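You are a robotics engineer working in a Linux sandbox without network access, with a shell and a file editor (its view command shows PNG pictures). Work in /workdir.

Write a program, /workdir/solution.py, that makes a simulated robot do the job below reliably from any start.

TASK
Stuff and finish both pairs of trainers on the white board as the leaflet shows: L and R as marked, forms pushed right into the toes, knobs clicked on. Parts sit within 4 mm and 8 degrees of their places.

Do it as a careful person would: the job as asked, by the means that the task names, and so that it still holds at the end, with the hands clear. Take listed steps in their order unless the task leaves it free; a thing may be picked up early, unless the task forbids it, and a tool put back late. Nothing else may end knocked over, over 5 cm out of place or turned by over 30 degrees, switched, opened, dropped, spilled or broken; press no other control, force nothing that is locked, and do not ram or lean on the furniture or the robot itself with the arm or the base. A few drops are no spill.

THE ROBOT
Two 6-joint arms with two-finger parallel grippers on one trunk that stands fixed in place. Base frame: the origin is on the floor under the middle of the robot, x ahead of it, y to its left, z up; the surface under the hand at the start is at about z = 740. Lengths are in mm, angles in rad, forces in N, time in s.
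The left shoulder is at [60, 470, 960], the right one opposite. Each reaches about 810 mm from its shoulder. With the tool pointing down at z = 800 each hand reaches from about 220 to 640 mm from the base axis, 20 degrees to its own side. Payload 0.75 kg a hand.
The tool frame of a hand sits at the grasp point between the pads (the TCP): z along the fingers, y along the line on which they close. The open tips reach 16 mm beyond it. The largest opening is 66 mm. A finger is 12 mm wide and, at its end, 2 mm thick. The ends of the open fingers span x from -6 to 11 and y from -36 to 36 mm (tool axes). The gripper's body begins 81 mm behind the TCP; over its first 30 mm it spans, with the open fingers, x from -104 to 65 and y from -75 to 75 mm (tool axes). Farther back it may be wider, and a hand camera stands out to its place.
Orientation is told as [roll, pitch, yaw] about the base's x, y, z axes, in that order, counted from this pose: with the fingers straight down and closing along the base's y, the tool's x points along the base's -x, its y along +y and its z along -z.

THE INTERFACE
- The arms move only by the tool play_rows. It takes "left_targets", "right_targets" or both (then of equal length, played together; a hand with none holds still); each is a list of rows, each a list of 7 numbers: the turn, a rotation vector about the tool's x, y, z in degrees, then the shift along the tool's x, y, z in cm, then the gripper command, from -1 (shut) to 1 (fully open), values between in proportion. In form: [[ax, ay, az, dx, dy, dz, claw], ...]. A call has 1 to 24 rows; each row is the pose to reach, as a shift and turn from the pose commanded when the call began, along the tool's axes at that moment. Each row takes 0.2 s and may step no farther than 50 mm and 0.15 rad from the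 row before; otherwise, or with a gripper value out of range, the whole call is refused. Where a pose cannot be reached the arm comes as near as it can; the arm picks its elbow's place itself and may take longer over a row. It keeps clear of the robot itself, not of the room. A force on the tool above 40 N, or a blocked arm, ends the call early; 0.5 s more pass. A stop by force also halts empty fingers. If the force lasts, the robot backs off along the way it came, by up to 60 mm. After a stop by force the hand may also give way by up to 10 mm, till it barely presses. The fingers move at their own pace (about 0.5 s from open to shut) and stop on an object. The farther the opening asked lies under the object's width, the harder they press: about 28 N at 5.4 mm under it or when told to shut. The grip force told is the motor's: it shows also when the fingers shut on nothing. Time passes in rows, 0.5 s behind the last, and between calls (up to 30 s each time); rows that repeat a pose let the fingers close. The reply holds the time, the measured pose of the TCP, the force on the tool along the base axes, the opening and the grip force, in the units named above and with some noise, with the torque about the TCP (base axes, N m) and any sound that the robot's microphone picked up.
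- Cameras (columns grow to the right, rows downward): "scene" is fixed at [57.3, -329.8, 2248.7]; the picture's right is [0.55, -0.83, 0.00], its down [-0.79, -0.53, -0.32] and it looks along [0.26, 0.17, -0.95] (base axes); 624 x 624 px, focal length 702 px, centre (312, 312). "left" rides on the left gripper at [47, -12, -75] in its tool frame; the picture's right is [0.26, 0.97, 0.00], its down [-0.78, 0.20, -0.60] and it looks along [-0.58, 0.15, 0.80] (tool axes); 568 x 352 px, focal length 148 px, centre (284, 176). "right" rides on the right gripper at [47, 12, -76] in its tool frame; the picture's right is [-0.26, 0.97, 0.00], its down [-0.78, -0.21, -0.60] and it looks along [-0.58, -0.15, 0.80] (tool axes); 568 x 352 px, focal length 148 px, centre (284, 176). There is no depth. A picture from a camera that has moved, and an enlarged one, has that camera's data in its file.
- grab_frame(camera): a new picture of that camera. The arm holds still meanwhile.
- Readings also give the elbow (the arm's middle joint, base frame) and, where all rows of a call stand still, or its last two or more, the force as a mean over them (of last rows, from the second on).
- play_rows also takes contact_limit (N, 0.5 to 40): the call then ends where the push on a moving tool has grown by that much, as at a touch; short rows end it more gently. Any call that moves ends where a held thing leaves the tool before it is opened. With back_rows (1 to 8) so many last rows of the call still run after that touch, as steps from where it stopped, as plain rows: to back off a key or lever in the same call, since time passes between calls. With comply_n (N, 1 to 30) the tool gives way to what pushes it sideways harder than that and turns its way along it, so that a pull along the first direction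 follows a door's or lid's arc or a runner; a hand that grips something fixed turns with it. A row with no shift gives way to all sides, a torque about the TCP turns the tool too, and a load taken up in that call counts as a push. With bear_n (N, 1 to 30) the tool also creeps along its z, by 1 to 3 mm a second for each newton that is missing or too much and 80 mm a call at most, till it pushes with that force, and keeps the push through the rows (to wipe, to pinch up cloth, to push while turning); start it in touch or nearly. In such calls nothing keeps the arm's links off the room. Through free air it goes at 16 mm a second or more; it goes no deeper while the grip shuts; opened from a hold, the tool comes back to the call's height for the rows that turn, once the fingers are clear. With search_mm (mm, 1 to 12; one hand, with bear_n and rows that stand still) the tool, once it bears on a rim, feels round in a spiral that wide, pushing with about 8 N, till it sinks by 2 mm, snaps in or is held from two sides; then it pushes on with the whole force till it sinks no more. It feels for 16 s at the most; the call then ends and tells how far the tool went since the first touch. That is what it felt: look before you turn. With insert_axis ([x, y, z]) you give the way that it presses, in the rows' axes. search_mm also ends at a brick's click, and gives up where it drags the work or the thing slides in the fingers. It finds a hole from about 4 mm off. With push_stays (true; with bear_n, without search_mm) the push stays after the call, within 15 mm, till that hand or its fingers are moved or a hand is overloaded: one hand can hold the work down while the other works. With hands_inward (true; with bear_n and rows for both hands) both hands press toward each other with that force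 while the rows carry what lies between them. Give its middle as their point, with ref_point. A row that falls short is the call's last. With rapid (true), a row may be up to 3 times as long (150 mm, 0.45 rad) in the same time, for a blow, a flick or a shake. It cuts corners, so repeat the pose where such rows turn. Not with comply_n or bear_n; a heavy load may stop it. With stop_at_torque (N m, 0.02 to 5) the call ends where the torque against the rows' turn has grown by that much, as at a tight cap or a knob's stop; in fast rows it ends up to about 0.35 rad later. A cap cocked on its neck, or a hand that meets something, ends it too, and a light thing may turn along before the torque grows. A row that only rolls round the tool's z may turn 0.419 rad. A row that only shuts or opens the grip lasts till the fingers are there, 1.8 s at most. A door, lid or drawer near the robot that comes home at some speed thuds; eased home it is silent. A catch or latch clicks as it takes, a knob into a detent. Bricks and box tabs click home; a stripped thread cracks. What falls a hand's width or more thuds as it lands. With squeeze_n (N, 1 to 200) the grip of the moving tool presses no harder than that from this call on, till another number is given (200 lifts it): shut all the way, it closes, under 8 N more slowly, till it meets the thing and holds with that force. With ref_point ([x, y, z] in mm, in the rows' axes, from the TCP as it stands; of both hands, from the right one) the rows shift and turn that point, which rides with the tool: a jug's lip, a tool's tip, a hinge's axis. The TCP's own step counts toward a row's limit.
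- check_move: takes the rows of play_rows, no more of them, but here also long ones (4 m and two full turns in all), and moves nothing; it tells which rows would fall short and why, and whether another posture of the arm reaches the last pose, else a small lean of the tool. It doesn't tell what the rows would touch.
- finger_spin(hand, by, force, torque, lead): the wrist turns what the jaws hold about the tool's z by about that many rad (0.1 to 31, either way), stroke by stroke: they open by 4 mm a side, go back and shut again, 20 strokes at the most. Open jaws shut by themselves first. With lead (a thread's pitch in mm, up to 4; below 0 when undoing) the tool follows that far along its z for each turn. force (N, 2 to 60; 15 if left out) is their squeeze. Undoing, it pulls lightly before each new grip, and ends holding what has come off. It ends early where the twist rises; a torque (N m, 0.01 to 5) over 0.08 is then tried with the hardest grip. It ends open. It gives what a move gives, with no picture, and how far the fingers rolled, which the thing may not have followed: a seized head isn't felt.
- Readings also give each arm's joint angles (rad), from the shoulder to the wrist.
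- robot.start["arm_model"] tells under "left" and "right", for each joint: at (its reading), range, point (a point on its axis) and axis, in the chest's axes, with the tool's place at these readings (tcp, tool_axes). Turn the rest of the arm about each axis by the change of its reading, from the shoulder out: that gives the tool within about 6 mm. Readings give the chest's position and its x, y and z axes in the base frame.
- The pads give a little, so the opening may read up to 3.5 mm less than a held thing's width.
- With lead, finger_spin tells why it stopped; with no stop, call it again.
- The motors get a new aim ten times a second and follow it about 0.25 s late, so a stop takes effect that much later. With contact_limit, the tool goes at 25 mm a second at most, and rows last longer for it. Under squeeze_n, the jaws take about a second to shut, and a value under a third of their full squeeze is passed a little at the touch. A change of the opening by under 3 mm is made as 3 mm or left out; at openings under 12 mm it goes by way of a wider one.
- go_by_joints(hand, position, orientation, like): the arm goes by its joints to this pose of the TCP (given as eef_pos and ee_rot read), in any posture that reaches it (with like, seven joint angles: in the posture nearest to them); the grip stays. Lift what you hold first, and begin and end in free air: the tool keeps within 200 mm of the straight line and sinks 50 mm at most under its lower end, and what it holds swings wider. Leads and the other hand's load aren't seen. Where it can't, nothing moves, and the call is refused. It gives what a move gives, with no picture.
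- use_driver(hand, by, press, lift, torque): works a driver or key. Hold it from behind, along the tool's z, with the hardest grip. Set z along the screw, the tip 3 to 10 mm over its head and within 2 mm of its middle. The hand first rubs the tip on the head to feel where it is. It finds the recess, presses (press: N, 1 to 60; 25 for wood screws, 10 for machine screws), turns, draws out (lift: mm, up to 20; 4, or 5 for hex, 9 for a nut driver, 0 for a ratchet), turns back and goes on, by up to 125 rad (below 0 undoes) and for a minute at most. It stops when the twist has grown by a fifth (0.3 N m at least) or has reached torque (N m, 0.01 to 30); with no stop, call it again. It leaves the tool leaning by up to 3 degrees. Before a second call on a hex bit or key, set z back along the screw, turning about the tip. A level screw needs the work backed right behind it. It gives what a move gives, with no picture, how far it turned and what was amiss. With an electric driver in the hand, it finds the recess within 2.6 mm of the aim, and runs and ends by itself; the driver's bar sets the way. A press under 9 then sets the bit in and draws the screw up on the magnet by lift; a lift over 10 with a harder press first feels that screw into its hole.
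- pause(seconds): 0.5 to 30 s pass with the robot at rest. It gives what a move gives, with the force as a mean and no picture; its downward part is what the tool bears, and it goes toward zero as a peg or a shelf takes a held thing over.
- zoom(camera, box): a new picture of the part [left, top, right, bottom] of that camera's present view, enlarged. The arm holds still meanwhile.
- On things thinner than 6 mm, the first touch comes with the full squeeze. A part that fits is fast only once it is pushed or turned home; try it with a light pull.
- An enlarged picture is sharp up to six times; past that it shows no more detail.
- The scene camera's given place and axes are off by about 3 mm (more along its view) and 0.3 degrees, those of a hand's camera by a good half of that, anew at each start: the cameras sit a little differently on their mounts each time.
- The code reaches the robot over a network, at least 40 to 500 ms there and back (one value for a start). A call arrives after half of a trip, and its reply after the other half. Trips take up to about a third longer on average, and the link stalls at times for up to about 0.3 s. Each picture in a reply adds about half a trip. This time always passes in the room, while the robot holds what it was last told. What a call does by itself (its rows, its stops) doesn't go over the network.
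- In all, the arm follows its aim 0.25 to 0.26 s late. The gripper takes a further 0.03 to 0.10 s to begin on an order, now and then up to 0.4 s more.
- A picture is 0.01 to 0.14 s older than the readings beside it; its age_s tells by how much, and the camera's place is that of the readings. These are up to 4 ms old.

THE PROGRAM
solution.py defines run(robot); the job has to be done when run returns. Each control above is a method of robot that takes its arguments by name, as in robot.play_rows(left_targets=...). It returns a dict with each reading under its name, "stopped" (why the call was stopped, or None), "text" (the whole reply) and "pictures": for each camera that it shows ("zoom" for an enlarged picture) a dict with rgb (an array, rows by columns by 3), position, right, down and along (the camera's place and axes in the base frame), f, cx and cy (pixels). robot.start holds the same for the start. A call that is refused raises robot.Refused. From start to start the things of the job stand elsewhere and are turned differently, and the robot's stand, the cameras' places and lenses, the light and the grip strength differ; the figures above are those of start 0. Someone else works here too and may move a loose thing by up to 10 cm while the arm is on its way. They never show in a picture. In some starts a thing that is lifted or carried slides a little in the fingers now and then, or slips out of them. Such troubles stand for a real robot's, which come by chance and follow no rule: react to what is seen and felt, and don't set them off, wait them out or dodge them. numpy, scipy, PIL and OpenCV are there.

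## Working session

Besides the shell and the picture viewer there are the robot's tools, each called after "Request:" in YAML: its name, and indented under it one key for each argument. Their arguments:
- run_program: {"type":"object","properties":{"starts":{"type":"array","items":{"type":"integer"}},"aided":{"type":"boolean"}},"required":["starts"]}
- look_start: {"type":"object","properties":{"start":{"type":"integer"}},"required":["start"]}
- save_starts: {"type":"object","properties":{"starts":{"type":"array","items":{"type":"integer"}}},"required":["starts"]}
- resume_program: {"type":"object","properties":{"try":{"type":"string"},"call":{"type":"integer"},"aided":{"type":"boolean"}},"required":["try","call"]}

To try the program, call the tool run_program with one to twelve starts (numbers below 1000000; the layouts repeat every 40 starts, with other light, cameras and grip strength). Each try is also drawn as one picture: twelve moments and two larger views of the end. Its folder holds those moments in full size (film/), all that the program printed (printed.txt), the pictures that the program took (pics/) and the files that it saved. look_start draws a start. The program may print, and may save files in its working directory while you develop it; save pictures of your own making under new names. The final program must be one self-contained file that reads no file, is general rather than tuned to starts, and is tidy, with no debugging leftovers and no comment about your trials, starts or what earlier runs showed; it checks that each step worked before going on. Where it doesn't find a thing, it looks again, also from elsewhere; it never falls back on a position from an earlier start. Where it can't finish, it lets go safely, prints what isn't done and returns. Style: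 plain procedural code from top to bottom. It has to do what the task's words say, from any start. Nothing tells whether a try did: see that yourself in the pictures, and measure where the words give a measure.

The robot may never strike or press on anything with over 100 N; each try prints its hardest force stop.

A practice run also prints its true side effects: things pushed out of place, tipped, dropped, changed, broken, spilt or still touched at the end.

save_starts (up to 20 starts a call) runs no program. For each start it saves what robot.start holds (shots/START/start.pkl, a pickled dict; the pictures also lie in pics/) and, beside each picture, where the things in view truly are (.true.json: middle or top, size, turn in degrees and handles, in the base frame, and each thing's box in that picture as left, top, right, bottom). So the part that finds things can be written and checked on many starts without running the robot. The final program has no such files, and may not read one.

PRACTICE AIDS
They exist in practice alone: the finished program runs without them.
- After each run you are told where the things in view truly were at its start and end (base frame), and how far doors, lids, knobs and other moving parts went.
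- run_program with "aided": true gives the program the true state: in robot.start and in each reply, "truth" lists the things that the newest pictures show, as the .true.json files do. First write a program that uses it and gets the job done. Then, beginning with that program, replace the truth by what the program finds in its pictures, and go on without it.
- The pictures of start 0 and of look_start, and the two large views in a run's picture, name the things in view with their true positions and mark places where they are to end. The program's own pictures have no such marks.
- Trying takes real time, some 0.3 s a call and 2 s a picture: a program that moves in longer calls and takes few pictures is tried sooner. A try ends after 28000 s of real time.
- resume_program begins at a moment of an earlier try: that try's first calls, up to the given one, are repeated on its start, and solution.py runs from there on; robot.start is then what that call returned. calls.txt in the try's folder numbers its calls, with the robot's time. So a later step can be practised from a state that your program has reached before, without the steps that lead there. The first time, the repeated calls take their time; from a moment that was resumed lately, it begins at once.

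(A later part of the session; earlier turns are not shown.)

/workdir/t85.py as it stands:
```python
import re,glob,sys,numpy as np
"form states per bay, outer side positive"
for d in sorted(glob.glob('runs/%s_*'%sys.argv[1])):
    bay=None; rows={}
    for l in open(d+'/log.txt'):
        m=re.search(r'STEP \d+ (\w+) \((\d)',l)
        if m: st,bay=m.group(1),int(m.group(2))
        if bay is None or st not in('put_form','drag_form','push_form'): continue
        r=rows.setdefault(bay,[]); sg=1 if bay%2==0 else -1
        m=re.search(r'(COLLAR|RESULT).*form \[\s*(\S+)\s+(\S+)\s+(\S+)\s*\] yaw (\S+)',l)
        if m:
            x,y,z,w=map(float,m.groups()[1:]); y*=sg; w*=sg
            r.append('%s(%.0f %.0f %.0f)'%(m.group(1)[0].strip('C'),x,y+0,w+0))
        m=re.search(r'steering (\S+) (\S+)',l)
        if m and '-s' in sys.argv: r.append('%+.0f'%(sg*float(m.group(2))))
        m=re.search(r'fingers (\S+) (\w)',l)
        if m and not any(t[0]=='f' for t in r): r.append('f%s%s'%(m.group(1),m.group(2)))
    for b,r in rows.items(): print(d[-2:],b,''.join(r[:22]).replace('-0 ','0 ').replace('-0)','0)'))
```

```bash
cd /workdir && cp -r src bak/src_8 && python3 t85.py 069 | tail -60 && grep END runs/069_*/log.txt | cut -c1-300
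```

```text
81 0 f0.0l(29 -4 -2)R(47 -3 -4)
81 1 f0.0l(29 3 -2)R(46 2 -1)
81 2 f0.0r(29 4 1)R(43 2 2)R(47 -1 2)
81 3 f0.0r(30 -2 -1)R(48 -2 -4)
83 0 f0.1l(29 -3 -3)R(46 -4 -2)
83 1 f0.0l(29 -3 -1)R(46 -3 -4)R(46 -3 -4)
83 2 f0.4r(30 3 -2)R(46 1 0)
83 3 f0.0r(29 -2 -2)R(46 -2 -6)
85 0 f0.0l(30 -3 -2)R(48 -4 -3)
85 1 f0.0l(29 5 -1)R(46 0 2)
85 2 f0.0r(28 -3 -1)R(47 -2 -1)
85 3 f0.0r(28 -2 -2)R(47 -2 -1)
86 0 f0.0l(31 -3 -1)R(48 -3 -2)
86 1 f0.0l(29 -1 1)R(47 0 -2)
86 2 f0.0r(28 1 0)R(43 2 0)R(47 0 1)
86 3 f0.0r(29 -3 -1)R(46 -2 -6)R(46 -2 -6)
89 0 f0.0l(28 -4 -2)R(46 -2 -2)
89 1 f0.0r(29 -1 -2)R(45 0 -3)
89 2 f0.0r(30 4 -1)R(45 1 0)
89 3 f0.0r(29 -3 -2)R(48 -1 -4)
90 0 f0.0l(29 -3 2)R(48 -2 -2)
90 1 f0.0l(30 3 0)R(45 1 0)
90 2 f0.0l(28 -2 -1)R(48 -2 -2)
90 3 f0.0r(29 3 0)R(45 1 1)
92 0 f0.0l(30 -3 -1)R(49 -2 -2)
92 1 f0.0l(30 4 0)R(45 2 0)
92 2 f0.0r(-50 26 60)(-64 3 68)(-86 3 67)(-110 16 55)
92 3 f0.0r(30 3 -3)R(46 3 -3)
93 0 f0.0l(29 -3 -1)R(48 -1 -3)
93 1 f0.0l(28 2 -1)R(44 2 1)
93 2 f0.0r(28 -3 -1)R(45 -4 -4)R(45 -4 -4)
93 3 f0.4r(31 -1 -1)R(47 0 0)
94 0 f0.0l(28 -3 -1)R(45 -2 -4)
94 1 f0.0l(28 -3 -1)R(47 -3 -3)R(47 -3 -3)
94 2 f0.0r(28 1 0)R(44 2 0)
94 3 f0.0r(28 -2 -3)R(45 -2 -4)
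96 0 f0.0l(27 -2 -3)R(46 -1 -3)
96 1 f0.0l(30 -2 1)R(46 -2 0)
96 2 f0.0r(29 1 2)R(45 2 -1)
96 3 f0.0r(30 -2 -2)R(46 -3 -1)
97 0 f0.0l(27 -4 -2)R(48 -3 -1)
97 1 f0.0l(29 2 0)R(45 1 0)
97 2 f0.0r(29 -2 -1)R(47 -2 -2)
97 3 f0.0r(29 -2 -1)R(46 -1 -6)
98 0 f0.0l(28 -4 -1)R(45 -4 -3)
98 1 f0.0l(29 -4 -1)R(46 -4 -3)R(46 -4 -3)R(48 -3 -4)
98 2 f0.9r(30 3 1)R(47 0 1)
98 3 f0.0r(28 3 -5)R(46 0 0)
runs/069_start81/log.txt:[587] END black R shoe shoe (2.3 51.8 8.0 @-0.8) tilt 0 form [46.  -1.5 35. ] yaw 1 tilt 0
runs/069_start81/log.txt:[587] END black L shoe shoe (1.9 149.8 8.0 @0.2) tilt 0 form [47.  -2.7 35. ] yaw -4 tilt 0
runs/069_start81/log.txt:[587] END orange R shoe shoe (3.0 -148.2 8.0 @-0.8) tilt 0 form [47.   1.5 35. ] yaw 4 tilt 0
runs/069_start81/log.txt:[587] END orange L shoe shoe (3.6 -49.2 8.0 @0.2) tilt 0 form [46.  -1.7 35. ] yaw 2 tilt 0
runs/069_start81/log.txt:[587] END black size ring (-207.2 -113.9 0.0 @0.2) 0
runs/069_start81/log.txt:[587] END orange size ring (-210.7 -250.9 0.0 @-163.8) 0
runs/069_start81/log.txt:[587] END yellow lot card (-168.0 -167.7 5.0 @90.2) 0
runs/069_start81/log.txt:[587] END lacing knob (-179.2 170.2 0.0 @0.2) 0
runs/069_start81/log.txt:[587] END lacing knob (-192.9 98.2 0.0 @104.2) 0
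runs/069_start81/log.txt:[587] END lacing knob (-165.5 -7.7 0.0 @117.2) 0
runs/069_start81/log.txt:[587] END lacing knob (-201.3 -67.9 0.0 @98.2) 0
runs/069_start83/log.txt:[765] END black R shoe shoe (3.4 51.4 8.0 @0.4) tilt 0 form [45.   1.7 35. ] yaw 4 tilt 0
runs/069_start83/log.txt:[765] END black L shoe shoe (1.7 151.4 8.0 @0.4) tilt 0 form [46.  -2.7 35. ] yaw -3 tilt 0
runs/069_start83/log.txt:[765] END orange R shoe shoe (3.7 -148.6 8.0 @0.4) tilt 0 form [46.   0.7 35. ] yaw 5 tilt 0
runs/069_start83/log.txt:[765] END orange L shoe shoe (5.1 -51.6 8.0 @0.4) tilt 0 form [46.   1.3 35. ] yaw 0 tilt 0
runs/069_start83/log.txt:[765] END black size ring (-162.6 -99.7 0.0 @47.4) 0
runs/069_start83/log.txt:[765] END orange size ring (-200.0 -45.9 0.0 @4.4) 0
runs/069_start83/log.txt:[765] END yellow lot card (-172.2 -160.8 5.0 @85.4) 0
runs/069_start83/log.txt:[765] END lacing knob (-165.5 184.3 0.0 @14.4) 0
runs/069_start83/log.txt:[765] END lacing knob (-146.9 98.4 0.0 @37.4) 0
runs/069_start83/log.txt:[765] END lacing knob (-207.7 54.0 0.0 @169.4) 0
runs/069_start83/log.txt:[765] END lacing knob (-155.4 13.4 0.0 @61.4) 0
runs/069_start85/log.txt:[653] END black R shoe shoe (3.0 50.8 8.0 @-2.1) tilt 0 form [47.   0.3 35. ] yaw -2 tilt 0
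runs/069_start85/log.txt:[653] END orange L shoe shoe (3.7 -51.2 8.0 @-0.1) tilt 0 form [47.  -2.7 35. ] yaw 0 tilt 0
runs/069_start85/log.txt:[653] END black L shoe shoe (2.2 147.8 8.0 @-0.1) tilt 0 form [48.  -2.7 35. ] yaw -2 tilt 0
runs/069_start85/log.txt:[653] END orange R shoe shoe (2.5 -152.2 8.0 @-0.1) tilt 0 form [46.   1.7 35. ] yaw 1 tilt 0
runs/069_start85/log.txt:[653] END black size ring (-227.9 -297.7 0.0 @-123.1) 0
runs/069_start85/log.txt:[653] END orange size ring (-171.3 -46.8 0.0 @31.9) 0
runs/069_start85/log.txt:[653] END yellow lot card (-186.6 -166.8 5.0 @94.9) 0
runs/069_start85/log.txt:[653] END lacing knob (-160.8 172.2 0.0 @-176.1) 0
runs/069_start85/log.txt:[653] END lacing knob (-199.9 118.3 0.0 @-13.1) 0
runs/069_start85/log.txt:[653] END lacing knob (-202.0 69.3 0.0 @84.9) 0
runs/069_start85/log.txt:[653] END lacing knob (-142.1 36.1 0.0 @-173.1) 0
runs/069_start86/log.txt:[722] END black R shoe shoe (2.3 52.0 8.0 @-0.8) tilt 0 form [46.   0.5 35. ] yaw 2 tilt 0
runs/069_start86/log.txt:[722] END black L shoe shoe (2.9 152.0 8.0 @-0.8) tilt 0 form [49.  -2.8 35. ] yaw -2 tilt 0
runs/069_start86/log.txt:[722] END orange L shoe shoe (3.7 -51.0 8.0 @1.2) tilt 0 form [46.  -0.5 35. ] yaw 2 tilt 0
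runs/069_start86/log.txt:[722] END orange R shoe shoe (3.1 -149.0 8.0 @0.2) tilt 0 form [46.   1.7 35. ] yaw 6 tilt 0
runs/069_start86/log.txt:[722] END black size ring (-188.1 -100.8 0.0 @-127.8) 0
runs/069_start86/log.txt:[722] END orange size ring (-153.3 -44.7 0.0 @-22.8) 0
runs/069_start86/log.txt:[722] END yellow lot card (-184.8 -159.8 5.0 @90.2) 0
runs/069_start86/log.txt:[722] END lacing knob (-175.1 162.3 0.0 @-64.8) 0
runs/069_start86/log.txt:[722] END lacing knob (-184.9 113.2 0.0 @-2.8) 0
runs/069_start86/log.txt:[722] END lacing knob (-157.7 58.3 0.0 @-50.8) 0
runs/069_start86/log.txt:[722] END lacing knob (-182.5 8.2 0.0 @-6.8) 0
runs/069_start89/log.txt:[680] END black L shoe shoe (4.4 150.3 8.0 @0.7) tilt 0 form [46.  -2.5 35. ] yaw -3 tilt 0
runs/069_start89/log.txt:[680] END black R shoe shoe (1.9 48.3 8.0 @-0.3) tilt 0 form [46.  -1.3 35. ] yaw 1 tilt 0
runs/069_start89/log.txt:[680] END orange R shoe shoe (2.9 -150.7 8.0 @-0.3) tilt 0 form [47.   1.7 35. ] yaw 3 tilt 0
runs/069_start89/log.txt:[680] END orange L shoe shoe (0.4 -50.7 8.0 @-1.3) tilt 0 form [45.   1.1 35. ] yaw 0 tilt 0
runs/069_start89/log.txt:[680] END black size ring (-148.9 -101.0 0.0 @47.7) 0
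runs/069_start89/log.txt:[680] END orange size ring (-204.8 -95.7 0.0 @-5.3) 0
runs/069_start89/log.txt:[680] END yellow lot card (-190.2 -166.8 5.0 @89.7) 0
runs/069_start89/log.txt:[680] END lacing knob (-164.5 176.1 0.0 @147.7) 0
runs/069_start89/log.txt:[680] END lacing knob (-200.8 123.3 0.0 @-170.3) 0
runs/069_start89/log.txt:[680] END lacing knob (-142.9 92.0 0.0 @86.7) 0
runs/069_start89/log.txt:[680] END lacing knob (-151.3 13.0 0.0 @30.7) 0
runs/069_start90/log.txt:[603] END black R shoe shoe (2.9 50.0 8.0 @0.9) tilt 0 form [45.  -2.1 35. ] yaw 0 tilt 0
runs/069_start90/log.txt:[603] END black L shoe shoe (3.1 150.0 8.0 @0.9) tilt 0 form [47.  -1.5 35. ] yaw -2 tilt 0
runs/069_start90/log.txt:[603] END orange R shoe shoe (2.4 -150.0 8.0 @-0.1) tilt 0 form [44.  -1.3 35. ] yaw 0 tilt 0
runs/069_start90/log.txt:[603] END orange L shoe shoe (3.7 -49.0 8.0 @-0.1) tilt 0 form [48.  -2.7 35. ] yaw -2 tilt 0
runs/069_start90/log.txt:[603] END black size ring (-152.4 -55.7 0.0 @-148.1) 0
runs/069_start90/log.txt:[603] END orange size ring (-223.8 166.5 0.0 @-167.1) 0
runs/069_start90/log.txt:[603] END yellow lot card (-167.6 -151.6 5.0 @83.9) 0
runs/069_start90/log.txt:[603] END lacing knob (-157.8 182.4 0.0 @-1.1) 0
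runs/069_start90/log.txt:[603] END lacing knob (-148.9 122.3 0.0 @-19.1) 0
runs/069_start90/log.txt:[603] END lacing knob (-167.1 65.4 0.0 @-112.1) 0
runs/069_start90/log.txt:[603] END lacing knob (-180.2 -3.6 0.0 @-11.1) 0
runs/069_start92/log.txt:[874] END black R shoe shoe (3.9 52.3 8.0 @1.4) tilt 0 form [44.  -2.1 35. ] yaw 0 tilt 0
runs/069_start92/log.txt:[874] END black L shoe shoe (3.3 150.3 8.0 @0.4) tilt 0 form [48.  -2.7 35. ] yaw -3 tilt 0
runs/069_start92/log.txt:[874] END orange R shoe shoe (3.2 -149.7 8.0 @0.4) tilt 0 form [46.  -2.3 35. ] yaw 2 tilt 0
runs/069_start92/log.txt:[874] END orange L shoe shoe (2.6 -49.7 8.0 @0.4) tilt 0
runs/069_start92/log.txt:[874] END black size ring (-190.3 -73.0 0.0 @-99.6) 0
runs/069_start92/log.txt:[874] END orange size ring (-178.6 -17.9 0.0 @108.4) 0
runs/069_start92/log.txt:[874] END yellow lot card (-171.8 -138.8 5.0 @114.4) 0
runs/069_start92/log.txt:[874] END lacing knob (-175.1 220.1 0.0 @7.4) 0
runs/069_start92/log.txt:[874] END lacing knob (-191.5 116.0 0.0 @-157.6) 0
runs/069_start92/log.txt:[874] END lacing knob (-204.0 36.0 0.0 @32.4) 0
runs/069_start92/log.txt:[874] END lacing knob (-147.0 40.3 0.0 @112.4) 0
runs/069_start93/log.txt:[731] END black R shoe shoe (4.1 51.3 8.0 @0.1) tilt 0 form [44.  -1.3 35. ] yaw -1 tilt 0
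runs/069_start93/log.txt:[731] END orange L shoe shoe (3.2 -49.7 8.0 @0.1) tilt 0 form [44.  -2.7 35. ] yaw -3 tilt 0
runs/069_start93/log.txt:[731] END orange R shoe shoe (3.3 -149.7 8.0 @1.1) tilt 0 form [47.   0.9 35. ] yaw -1 tilt 0
runs/069_start93/log.txt:[731] END black L shoe shoe (3.1 150.3 8.0 @0.1) tilt 0 form [48.  -0.7 35. ] yaw -3 tilt 0
runs/069_start93/log.txt:[731] END black size ring (-209.7 -90.9 0.0 @32.1) 0
runs/069_start93/log.txt:[731] END orange size ring (-192.8 -24.9 0.0 @133.1) 0
runs/069_start93/log.txt:[731] END yellow lot card (-170.7 -171.8 5.0 @91.1) 0
runs/069_start93/log.txt:[731] END lacing knob (-157.0 200.2 0.0 @113.1) 0
runs/069_start93/log.txt:[731] END lacing knob (-172.9 119.2 0.0 @140.1) 0
runs/069_start93/log.txt:[731] END lacing knob (-144.8 35.2 0.0 @-159.9) 0
runs/069_start93/log.txt:[731] END lacing knob (-161.7 -78.8 0.0 @-88.9) 0
runs/069_start94/log.txt:[797] END black R shoe shoe (3.0 53.4 8.0 @-0.6) tilt 0 form [46.   2.5 35. ] yaw 2 tilt 0
runs/069_start94/log.txt:[797] END black L shoe shoe (2.3 151.4 8.0 @0.4) tilt 0 form [46.  -1.7 35. ] yaw -4 tilt 0
runs/069_start94/log.txt:[797] END orange L shoe shoe (2.7 -49.6 8.0 @-0.6) tilt 0 form [44.   1.1 35. ] yaw -1 tilt 0
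runs/069_start94/log.txt:[797] END orange R shoe shoe (4.4 -148.6 8.0 @0.4) tilt 0 form [45.   2.7 35. ] yaw 4 tilt 0
runs/069_start94/log.txt:[797] END black size ring (-154.0 -87.7 0.0 @153.4) 0
runs/069_start94/log.txt:[797] END orange size ring (-218.9 -105.2 0.0 @136.4) 0
runs/069_start94/log.txt:[797] END yellow lot card (-167.5 -167.8 5.0 @90.4) 0
runs/069_start94/log.txt:[797] END lacing knob (-183.9 172.1 0.0 @67.4) 0
runs/069_start94/log.txt:[797] END lacing knob (-142.4 102.4 0.0 @12.4) 0
runs/069_start94/log.txt:[797] END lacing knob (-175.0 52.2 0.0 @-63.6) 0
runs/069_start94/log.txt:[797] END lacing knob (-182.4 -30.9 0.0 @20.4) 0
runs/069_start96/log.txt:[717] END black R shoe shoe (3.2 50.4 8.0 @0.1) tilt 0 form [47.   3.7 35. ] yaw 1 tilt 0
runs/069_start96/log.txt:[717] END black L shoe shoe (2.1 149.4 8.0 @0.1) tilt 0 form [46.  -0.7 35. ] yaw -2 tilt 0
runs/069_start96/log.txt:[717] END orange L shoe shoe (2.3 -49.6 8.0 @-0.9) tilt 0 form [45.   1.1 35. ] yaw -2 tilt 0
runs/069_start96/log.txt:[717] END orange R shoe shoe (4.4 -149.6 8.0 @1.1) tilt 0 form [46.   1.9 35. ] yaw 0 tilt 0
runs/069_start96/log.txt:[717] END black size ring (-153.7 5.2 0.0 @-132.9) 0
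runs/069_start96/log.txt:[717] END orange size ring (-147.7 -65.7 0.0 @-117.9) 0
runs/069_start96/log.txt:[717] END yellow lot card (-179.6 -129.8 5.0 @73.1) 0
runs/069_start96/log.txt:[717] END lacing knob (-196.9 195.2 0.0 @-152.9) 0
runs/069_start96/log.txt:[717] END lacing knob (-142.9 149.3 0.0 @105.1) 0
runs/069_start96/log.txt:[717] END lacing knob (-154.8 82.2 0.0 @29.1) 0
runs/069_start96/log.txt:[717] END lacing knob (-205.7 9.2 0.0 @-0.9) 0
runs/069_start97/log.txt:[801] END black R shoe shoe (3.0 50.3 8.0 @-0.2) tilt 0 form [45.   0.7 35. ] yaw 0 tilt 0
runs/069_start97/log.txt:[801] END black L shoe shoe (3.3 149.3 8.0 @-0.2) tilt 0 form [48.  -2.7 35. ] yaw -1 tilt 0
runs/069_start97/log.txt:[801] END orange L shoe shoe (1.7 -51.7 8.0 @0.8) tilt 0 form [46.  -2.5 35. ] yaw -2 tilt 0
runs/069_start97/log.txt:[801] END orange R shoe shoe (2.4 -150.7 8.0 @-0.2) tilt 0 form [45.  -0.3 35. ] yaw 7 tilt 0
runs/069_start97/log.txt:[801] END black size ring (-209.4 -77.0 0.0 @-81.2) 0
runs/069_start97/log.txt:[801] END orange size ring (-151.4 -85.2 0.0 @-21.2) 0
runs/069_start97/log.txt:[801] END yellow lot card (-186.6 -146.1 5.0 @82.8) 0
runs/069_start97/log.txt:[801] END lacing knob (-194.6 176.9 0.0 @-7.2) 0
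runs/069_start97/log.txt:[801] END lacing knob (-171.8 108.8 0.0 @80.8) 0
runs/069_start97/log.txt:[801] END lacing knob (-173.3 -32.2 0.0 @-6.2) 0
runs/069_start97/log.txt:[801] END lacing knob (-148.1 19.8 0.0 @-106.2) 0
runs/069_start98/log.txt:[842] END black R shoe shoe (4.1 51.6 8.0 @0.1) tilt 0 form [48.   2.7 35. ] yaw 4 tilt 0
runs/069_start98/log.txt:[842] END black L shoe shoe (3.0 150.6 8.0 @0.1) tilt 0 form [45.  -3.7 35. ] yaw -4 tilt 0
runs/069_start98/log.txt:[842] END orange R shoe shoe (2.4 -150.4 8.0 @0.1) tilt 0 form [46.  -0.3 35. ] yaw 1 tilt 0
runs/069_start98/log.txt:[842] END orange L shoe shoe (3.2 -51.4 8.0 @1.1) tilt 0 form [46.   0.5 35. ] yaw 1 tilt 0
runs/069_start98/log.txt:[842] END black size ring (-208.7 -87.7 0.0 @-86.9) 0
runs/069_start98/log.txt:[842] END orange size ring (-152.8 -48.6 0.0 @18.1) 0
runs/069_start98/log.txt:[842] END yellow lot card (-160.6 -150.6 5.0 @87.1) 0
runs/069_start98/log.txt:[842] END lacing knob (-163.0 184.4 0.0 @-30.9) 0
runs/069_start98/log.txt:[842] END lacing knob (-144.9 74.4 0.0 @-19.9) 0
runs/069_start98/log.txt:[842] END lacing knob (-205.0 112.3 0.0 @-133.9) 0
runs/069_start98/log.txt:[842] END lacing knob (-198.9 51.3 0.0 @56.1) 0
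```

```bash
cd /workdir && wc -l src/* && cat src/8_job*
```

```text
  162 src/1_math.py
  172 src/2_arm.py
  306 src/3_vision.py
  385 src/4_things.py
  107 src/5_room.py
  291 src/6_plan.py
  262 src/7_go.py
  367 src/8_job.py
 2052 total


# ---------------------------------------------------------------- the steps
# Each of them does one round of work and tells whether the step is done.

PAIRS = (("black", "L"), ("black", "R"), ("orange", "L"), ("orange", "R"))


def the(kind, *which):
    if not known(kind, *which):
        raise Trouble("the %s is not to be seen" % " ".join([*which, kind]))
    return known(kind, *which)[0]


def shoe_of(bay):
    return the("shoe", *PAIRS[bay])


def is_near(T, goal, distance, angle):
    return norm((T - goal)[:2, 3]) < distance and abs(wrap(heading(T) - heading(goal))) < angle


def in_the_way(thing, T):
    """The loose things that take up room which the thing needs at pose T."""
    needed = set(zip(*cells_of(apply(T, SOLID[thing.kind]))))
    return [other for other in S.things if other is not thing and not other.placed and other.kind != "card"
            and len(needed.intersection(zip(*cells_of(solid_of(other))))) > 8]


def steady(bay):
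    """Whether the shoe still stands firm where it is worked on. If not, it is brought back there."""
    shoe = shoe_of(bay)
    if is_near(shoe.pose, S.stands[bay], 16, 10 * DEG) and shoe.pose[2, 2] > np.cos(3 * DEG):
        return True
    shift_to(shoe, [from_over(S.stands[bay])])
    return False


def seat_shoe(bay):
    """Bring a shoe to its bay, look at it there and set it right."""
    shoe, goal = shoe_of(bay), bay_pose(bay)
    S.stands[bay] = goal
    for other in in_the_way(shoe, goal):
        spots = resting_places(other, room_without(other), other.pose)
        shift_to(other, [spot for spot in spots if spot.path[-1][2, 3] == TABLE])
        return False
    leg = plan(shoe, [from_over(goal)])
    if leg is None:
        raise Trouble("no way is free for the %s" % name_of(shoe))
    go_over(leg)
    shoe.placed = is_near(shoe.pose, goal, 2.0, 2.5 * DEG) and sits_level(shoe.pose)
    if shoe.placed:
        return True
    if is_near(shoe.pose, goal, 10, 6 * DEG):
        take(leg, 12)
        set_down(leg, goal)
    else:
        fetch(leg)
        set_down(leg, leg.path[-1])
    return False


def pass_ahead():
    """Move the orange left shoe to its own side now, if the black pair would bar its way."""
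    shoe, second, goal = shoe_of(2), shoe_of(1), bay_pose(2)
    now, second.pose = second.pose, bay_pose(1)
    later = plan(shoe, [from_over(goal)])
    second.pose, y = now, (inv(S.board) @ shoe.pose)[1, 3]
    if y < -230 or y > 230 and later is not None and later.cost < 6:
        return True
    spots = [spot for spot in resting_places(shoe, room_without(shoe), goal)
             if is_near(spot.path[-1], S.board @ shift(y=-350), 130, 35 * DEG)]
    return not spots or plan(shoe, spots) is None or shift_to(shoe, spots)


def leg_for(kind, places, bay):
    """The next leg for a form or knob for a bay, shared out so that the later bays are served well too."""
    the(kind)
    shoes = [shoe_of(i) for i in range(bay, 4)]
    legs = [[plan(thing, places(shoe), shoe) for thing in known(kind)] for shoe in shoes]
    costs = np.array([[40 if leg is None else leg.cost for leg in row] for row in legs], float)
    costs[0] = 1.2 * costs[0] - 1000
    return legs[0][linear_sum_assignment(costs)[1][0]]


def aim_anew(leg, shoe):
    """Look past the held thing at the shoe that it goes into, and correct its path."""
    path = inv(shoe.pose) @ leg.path
    sight(leg.hand, shoe, 4)
    leg.path = shoe.pose @ path


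def bring_near(bay):
    """Stand the shoe beside the board if it cannot be stuffed well in its bay."""
    shoe, _ = shoe_of(bay), the("form")
    cost = stuffing_cost(shoe, shoe.pose) - 2 * REGRIP if shoe.placed else np.inf
    spots = [spot for spot in work_places(shoe) if spot.cost < cost] if cost > 0 else []
    if np.isfinite(cost) and (not spots or plan(shoe, spots) is None):
        return True
    shoe.placed = False
    arrived, S.stands[bay] = shift_to(shoe, spots), shoe.pose
    return arrived and sits_level(shoe.pose) and any(is_near(shoe.pose, spot.path[-1], 8, 8 * DEG) for spot in spots)


def put_form(bay):
    """Slip a form into the shoe, round end first."""
    if bay in S.stuffed or not steady(bay):
        return bay in S.stuffed
    shoe, leg = shoe_of(bay), leg_for("form", form_places, bay)
    if not advance(leg):
        return False
    aim_anew(leg, shoe)
    path = leg.path @ leg.grip
    settle(leg.hand, path[0])
    press(leg.hand, *path[1:], step=5)
    if apart(where(leg.hand), path[-1]) > 8 or S.arm[leg.hand].width < 40:
        press(leg.hand, *path[-2::-1], step=6)
        raise Trouble("the form does not go into the %s" % name_of(shoe))
    forget(leg.thing)
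    S.stuffed.add(bay)
    let_go(leg, leg.path[-1], leg.path[0])
    return True


def fingers_into(shoe, choices):
    """Bring shut fingers over the collar; gives the hand and its path in the shoe."""
    cost, hand, path = plan_fingers(shoe, choices)
    if not np.isfinite(cost):
        raise Trouble("no hand gets into the %s" % name_of(shoe))
    reach(hand, shoe.pose @ path[0], 0)
    confirm(hand, shoe)
    return hand, path


def fingertip(shoe, T):
    return (inv(shoe.pose) @ T @ TIP)[:3, 3]


def steer(hand, shoe, path):
    """Follow poses in a shoe one by one, working off what the fingers drift aside."""
    aside = 0.0
    for T in path:
        press(hand, shoe.pose @ shift(y=aside) @ T, step=3)
        aside = np.clip(aside + 0.7 * ((T @ TIP)[1, 3] - fingertip(shoe, where(hand))[1]), -2.5, 2.5)


def drag_form(bay):
    """Stroke the form forward until the fingers drop in behind it, and push it under the tongue."""
    if not steady(bay):
        return False
    shoe = shoe_of(bay)
    hand, (outside, over, down, ahead, up, *push) = fingers_into(shoe, STROKES)
    aside = -4 * np.sin(2 * (bearing(hand, shoe.pose[:3, 3]) - heading(shoe.pose)))
    for _ in range(16):
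        glide(hand, shoe.pose @ over, step=9)
        press(hand, shoe.pose @ down, step=4)
        start = fingertip(shoe, where(hand))
        if start[2] < 47:
            steer(hand, shoe, push)
            glide(hand, shoe.pose @ up, shoe.pose @ outside, step=8)
            return True
        press(hand, shoe.pose @ shift(y=aside) @ ahead, step=16)
        aside -= np.clip(0.7 * ((fingertip(shoe, where(hand)) - start)[1] - OUTWARD[shoe.side]), -2, 2)
        glide(hand, shoe.pose @ up, step=8)
        sight(hand, shoe)
    glide(hand, shoe.pose @ outside)
    raise Trouble("the form does not move in the %s" % name_of(shoe))


def look_into(shoe):
    """The form's pose in the shoe as it is seen from behind, or None."""
    for aside in (0, 12 * DEG):
        turn, lean = grid((0, -12, 12), (15, 28)).T * DEG
        hand = go_to_look(shoe.pose @ pose(rz(turn)) @ tool((-60, 0, 120), 0.0, lean), 3 * abs(abs(turn) - aside))
        if hand is not None and sight(hand, shoe):
            form = form_in(look(hand, box_corners(shoe.pose, (-25, -22, 15), (0, 22, 50))), shoe)
            if form is not None:
                return form
    return None


def push_form(bay):
    """Push the form right into the toe, and check how deep it got by the fingers and by sight."""
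    if not steady(bay):
        return False
    shoe = shoe_of(bay)
    hand, path = fingers_into(shoe, [PUSH])
    press(hand, *shoe.pose @ path[1:3], step=6)
    if fingertip(shoe, where(hand))[2] > 47:
        glide(hand, shoe.pose @ path[0])
        drag_form(bay)
        return False
    press(hand, shoe.pose @ path[3], step=4)
    sight(hand, shoe)
    press(hand, *shoe.pose @ path[4:6], step=3)
    if fingertip(shoe, where(hand))[2] < 33:
        path[12] = shift(shoe.deeper) @ path[12]
        steer(hand, shoe, path[6:13])
    deepest = where(hand)
    press(hand, *shoe.pose @ path[[13, 14]], step=6)
    glide(hand, shoe.pose @ path[0], step=9)
    confirm(hand, shoe)
    felt, form = fingertip(shoe, deepest)[0] + FORM_AHEAD, look_into(shoe)
    short = FORM_HOME - (felt if form is None else min(form[0, 3], felt + 6))
    shoe.deeper = np.clip(shoe.deeper + min(short, 2.5), 0, 6)
    return short < 2


def click_knob(bay):
    """Set a knob on the shoe's post and press until it is heard to snap."""
    if bay in S.knobbed or not steady(bay):
        return bay in S.knobbed
    shoe, leg = shoe_of(bay), leg_for("knob", knob_places, bay)
    if not advance(leg):
        return False
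    aim_anew(leg, shoe)
    end, S.snapped = leg.path[-1], False
    T = lower_into(leg, end, apply(shoe.pose, POST)[2] + 0.4)
    for beyond in (22, 30, 38, 46):
        if not S.snapped:
            press(leg.hand, shift(z=-beyond) @ T, step=4)
    press(leg.hand, shift(z=1) @ where(leg.hand), step=12)
    if not S.snapped:
        glide(leg.hand, leg.path[0] @ leg.grip, step=6)
        raise Trouble("the knob does not click on the %s" % name_of(shoe))
    forget(leg.thing)
    S.knobbed.add(bay)
    shoe.knob = True
    let_go(leg, end, shift(z=HOVER) @ end)
    return True


def hang_ring(colour):
    """Lower a ring over its peg, let go and look at it."""
    ring, rest = the("ring", colour), S.board @ shift(*PEGS[colour], BOARD_TOP)
    ring.placed = apart(ring.pose, rest) < 6
    if not ring.placed:
        leg = plan(ring, ring_places(colour))
        if advance(leg):
            lower_into(leg, leg.path[-1], TABLE + PEG_TOP)
            let_go(leg, rest, leg.path[0])
            confirm(leg.hand, ring)
    return ring.placed


def ease_stand():
    """Shift the card's stand a little if the card cannot be taken well with a grip that also reaches the slot."""
    card = the("card")
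    S.stand_was = card.pose if S.stand_was is None else S.stand_was
    cost = card_cost(card, card.pose)
    if cost < 7 or not in_stand(card):
        return True
    spots = [from_over(T, card_cost(card, T)) for T in stand_poses(card, S.stand_was)]
    spots = [spot for spot in spots if spot.cost < cost - 2]
    return not spots or plan(card, spots, grips=stand_grips()) is None or shift_to(card, spots, stand_grips())


def put_card(card):
    """Lower the card into the slot. A tipped one is slid to the end wall, so that it drops in when let go."""
    places = card_places()
    leg = plan(card, places)
    if not advance(leg):
        return
    hand = leg.hand
    measure_grip(leg)
    paths = np.stack([spot.path for spot in places], 1)
    costs = path_costs(hand, room_without(card), paths @ leg.grip, leg.grips.parting) + [spot.cost for spot in places]
    if not np.isfinite(costs.min()):
        raise Trouble("the card does not reach the slot as it is held")
    over, end = paths[:, costs.argmin()]
    glide(hand, over @ leg.grip)
    lower_into(leg, end, TABLE + SLOT_TOP)
    swing = np.clip(0.1 * end[1, 2], -0.006, 0.006)
    press(hand, nudge(np.r_[0, 0, swing, 0, 0, 0], shoulder(hand)) @ where(hand), step=2)
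    let_go(leg, where(hand) @ inv(leg.grip), over)


def nudge_card(card):
    """Push the card upright with shut fingers."""
    cost, hand, (over, behind, pushed) = plan_nudge(card)
    if not np.isfinite(cost):
        raise Trouble("no hand gets behind the card")
    reach(hand, over, 0)
    glide(hand, behind)
    press(hand, pushed, step=2)
    glide(hand, behind, over, step=6)


def slot_card():
    """Look at the card if it is at the slot, and put it in or help it down as needed."""
    card = the("card")
    if not in_stand(card):
        toward, lean, back = grid((-30, -15, 0, 15, 30), (35, 45, 55), (80, 110, 140)).T
        hand = go_to_look(slot_pose() @ tool((0, 0, 75), toward * DEG, lean * DEG) @ shift(z=-back), back / 60)
        if hand is None:
            raise Trouble("no hand gets a view of the slot")
        confirm(hand, card)
    in_slot = inv(slot_pose()) @ card.pose
    card.placed = not in_stand(card) and in_slot[2, 3] < 4 and in_slot[2, 2] > np.cos(7.5 * DEG)
    if not card.placed:
        (nudge_card if in_slot[0, 2] < -7 * DEG and not in_stand(card) else put_card)(card)
    return card.placed


def review(bay):
    """Check from above that a shoe has stayed in its place, and set it right if not."""
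    shoe = shoe_of(bay)
    park(*SIDE)
    seen = locate(look("scene", solid_of(shoe)), shoe, 7)
    return seen and is_near(shoe.pose, bay_pose(bay), 2.8, 4 * DEG) or seat_shoe(bay)


def get_ready():
    for hand in SIDE:
        jump(hand, park_angles(hand))
    if not find_board():
        raise Trouble("the board is not to be seen")
    S.room = bare_room()
    for hand in SIDE:
        calibrate(hand)
    survey()
    return True


def list_steps():
    """The job in the leaflet's order: what is to be done, the step and its arguments."""
    names = ["the %s %s trainer" % pair for pair in PAIRS]
    steps = [("finding the board and the parts", get_ready)]
    for bay, name in enumerate(names):
        steps += [("making way", pass_ahead)] * (bay == 1) + [(name + " in its bay", seat_shoe, bay)]
    for bay, name in enumerate(names):
        steps += [("a form in the toe of " + name, step, bay)
                  for step in (bring_near, put_form, drag_form, push_form, seat_shoe)]
    for bay, name in enumerate(names):
        steps += [("a knob on " + name, step, bay) for step in (click_knob, seat_shoe)]
    steps += [("the %s ring on its peg" % colour, hang_ring, colour) for colour in PEGS]
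    steps += [("the card in its slot", step) for step in (ease_stand, slot_card)]
    return steps + [("a last look at " + name, review, bay) for bay, name in enumerate(names)]


def persist(step, *arguments):
    """Repeat a step until it is done, starting afresh after trouble. Tells whether it got done."""
    troubles, muddled = 0, False
    for _ in range(14):
        try:
            if muddled:
                survey()
            muddled = False
            if step(*arguments):
                return True
        except (Trouble, S.robot.Refused) as trouble:
            print("Trouble:", trouble)
            troubles, muddled = troubles + 1, True
            if troubles > 4:
                break
    return False


def run(robot):
    start_arms(robot)
    start_cameras()
    S.things, S.stuffed, S.knobbed, S.stands, S.missed_at, S.stand_was = [], set(), set(), {}, None, None
    steps = list_steps()
    while steps and persist(*steps[0][1:]):
        steps.pop(0)
    persist(clear_hands)
    print("Not done: " + "; ".join(dict.fromkeys(step[0] for step in steps)) if steps else "All done.")
```

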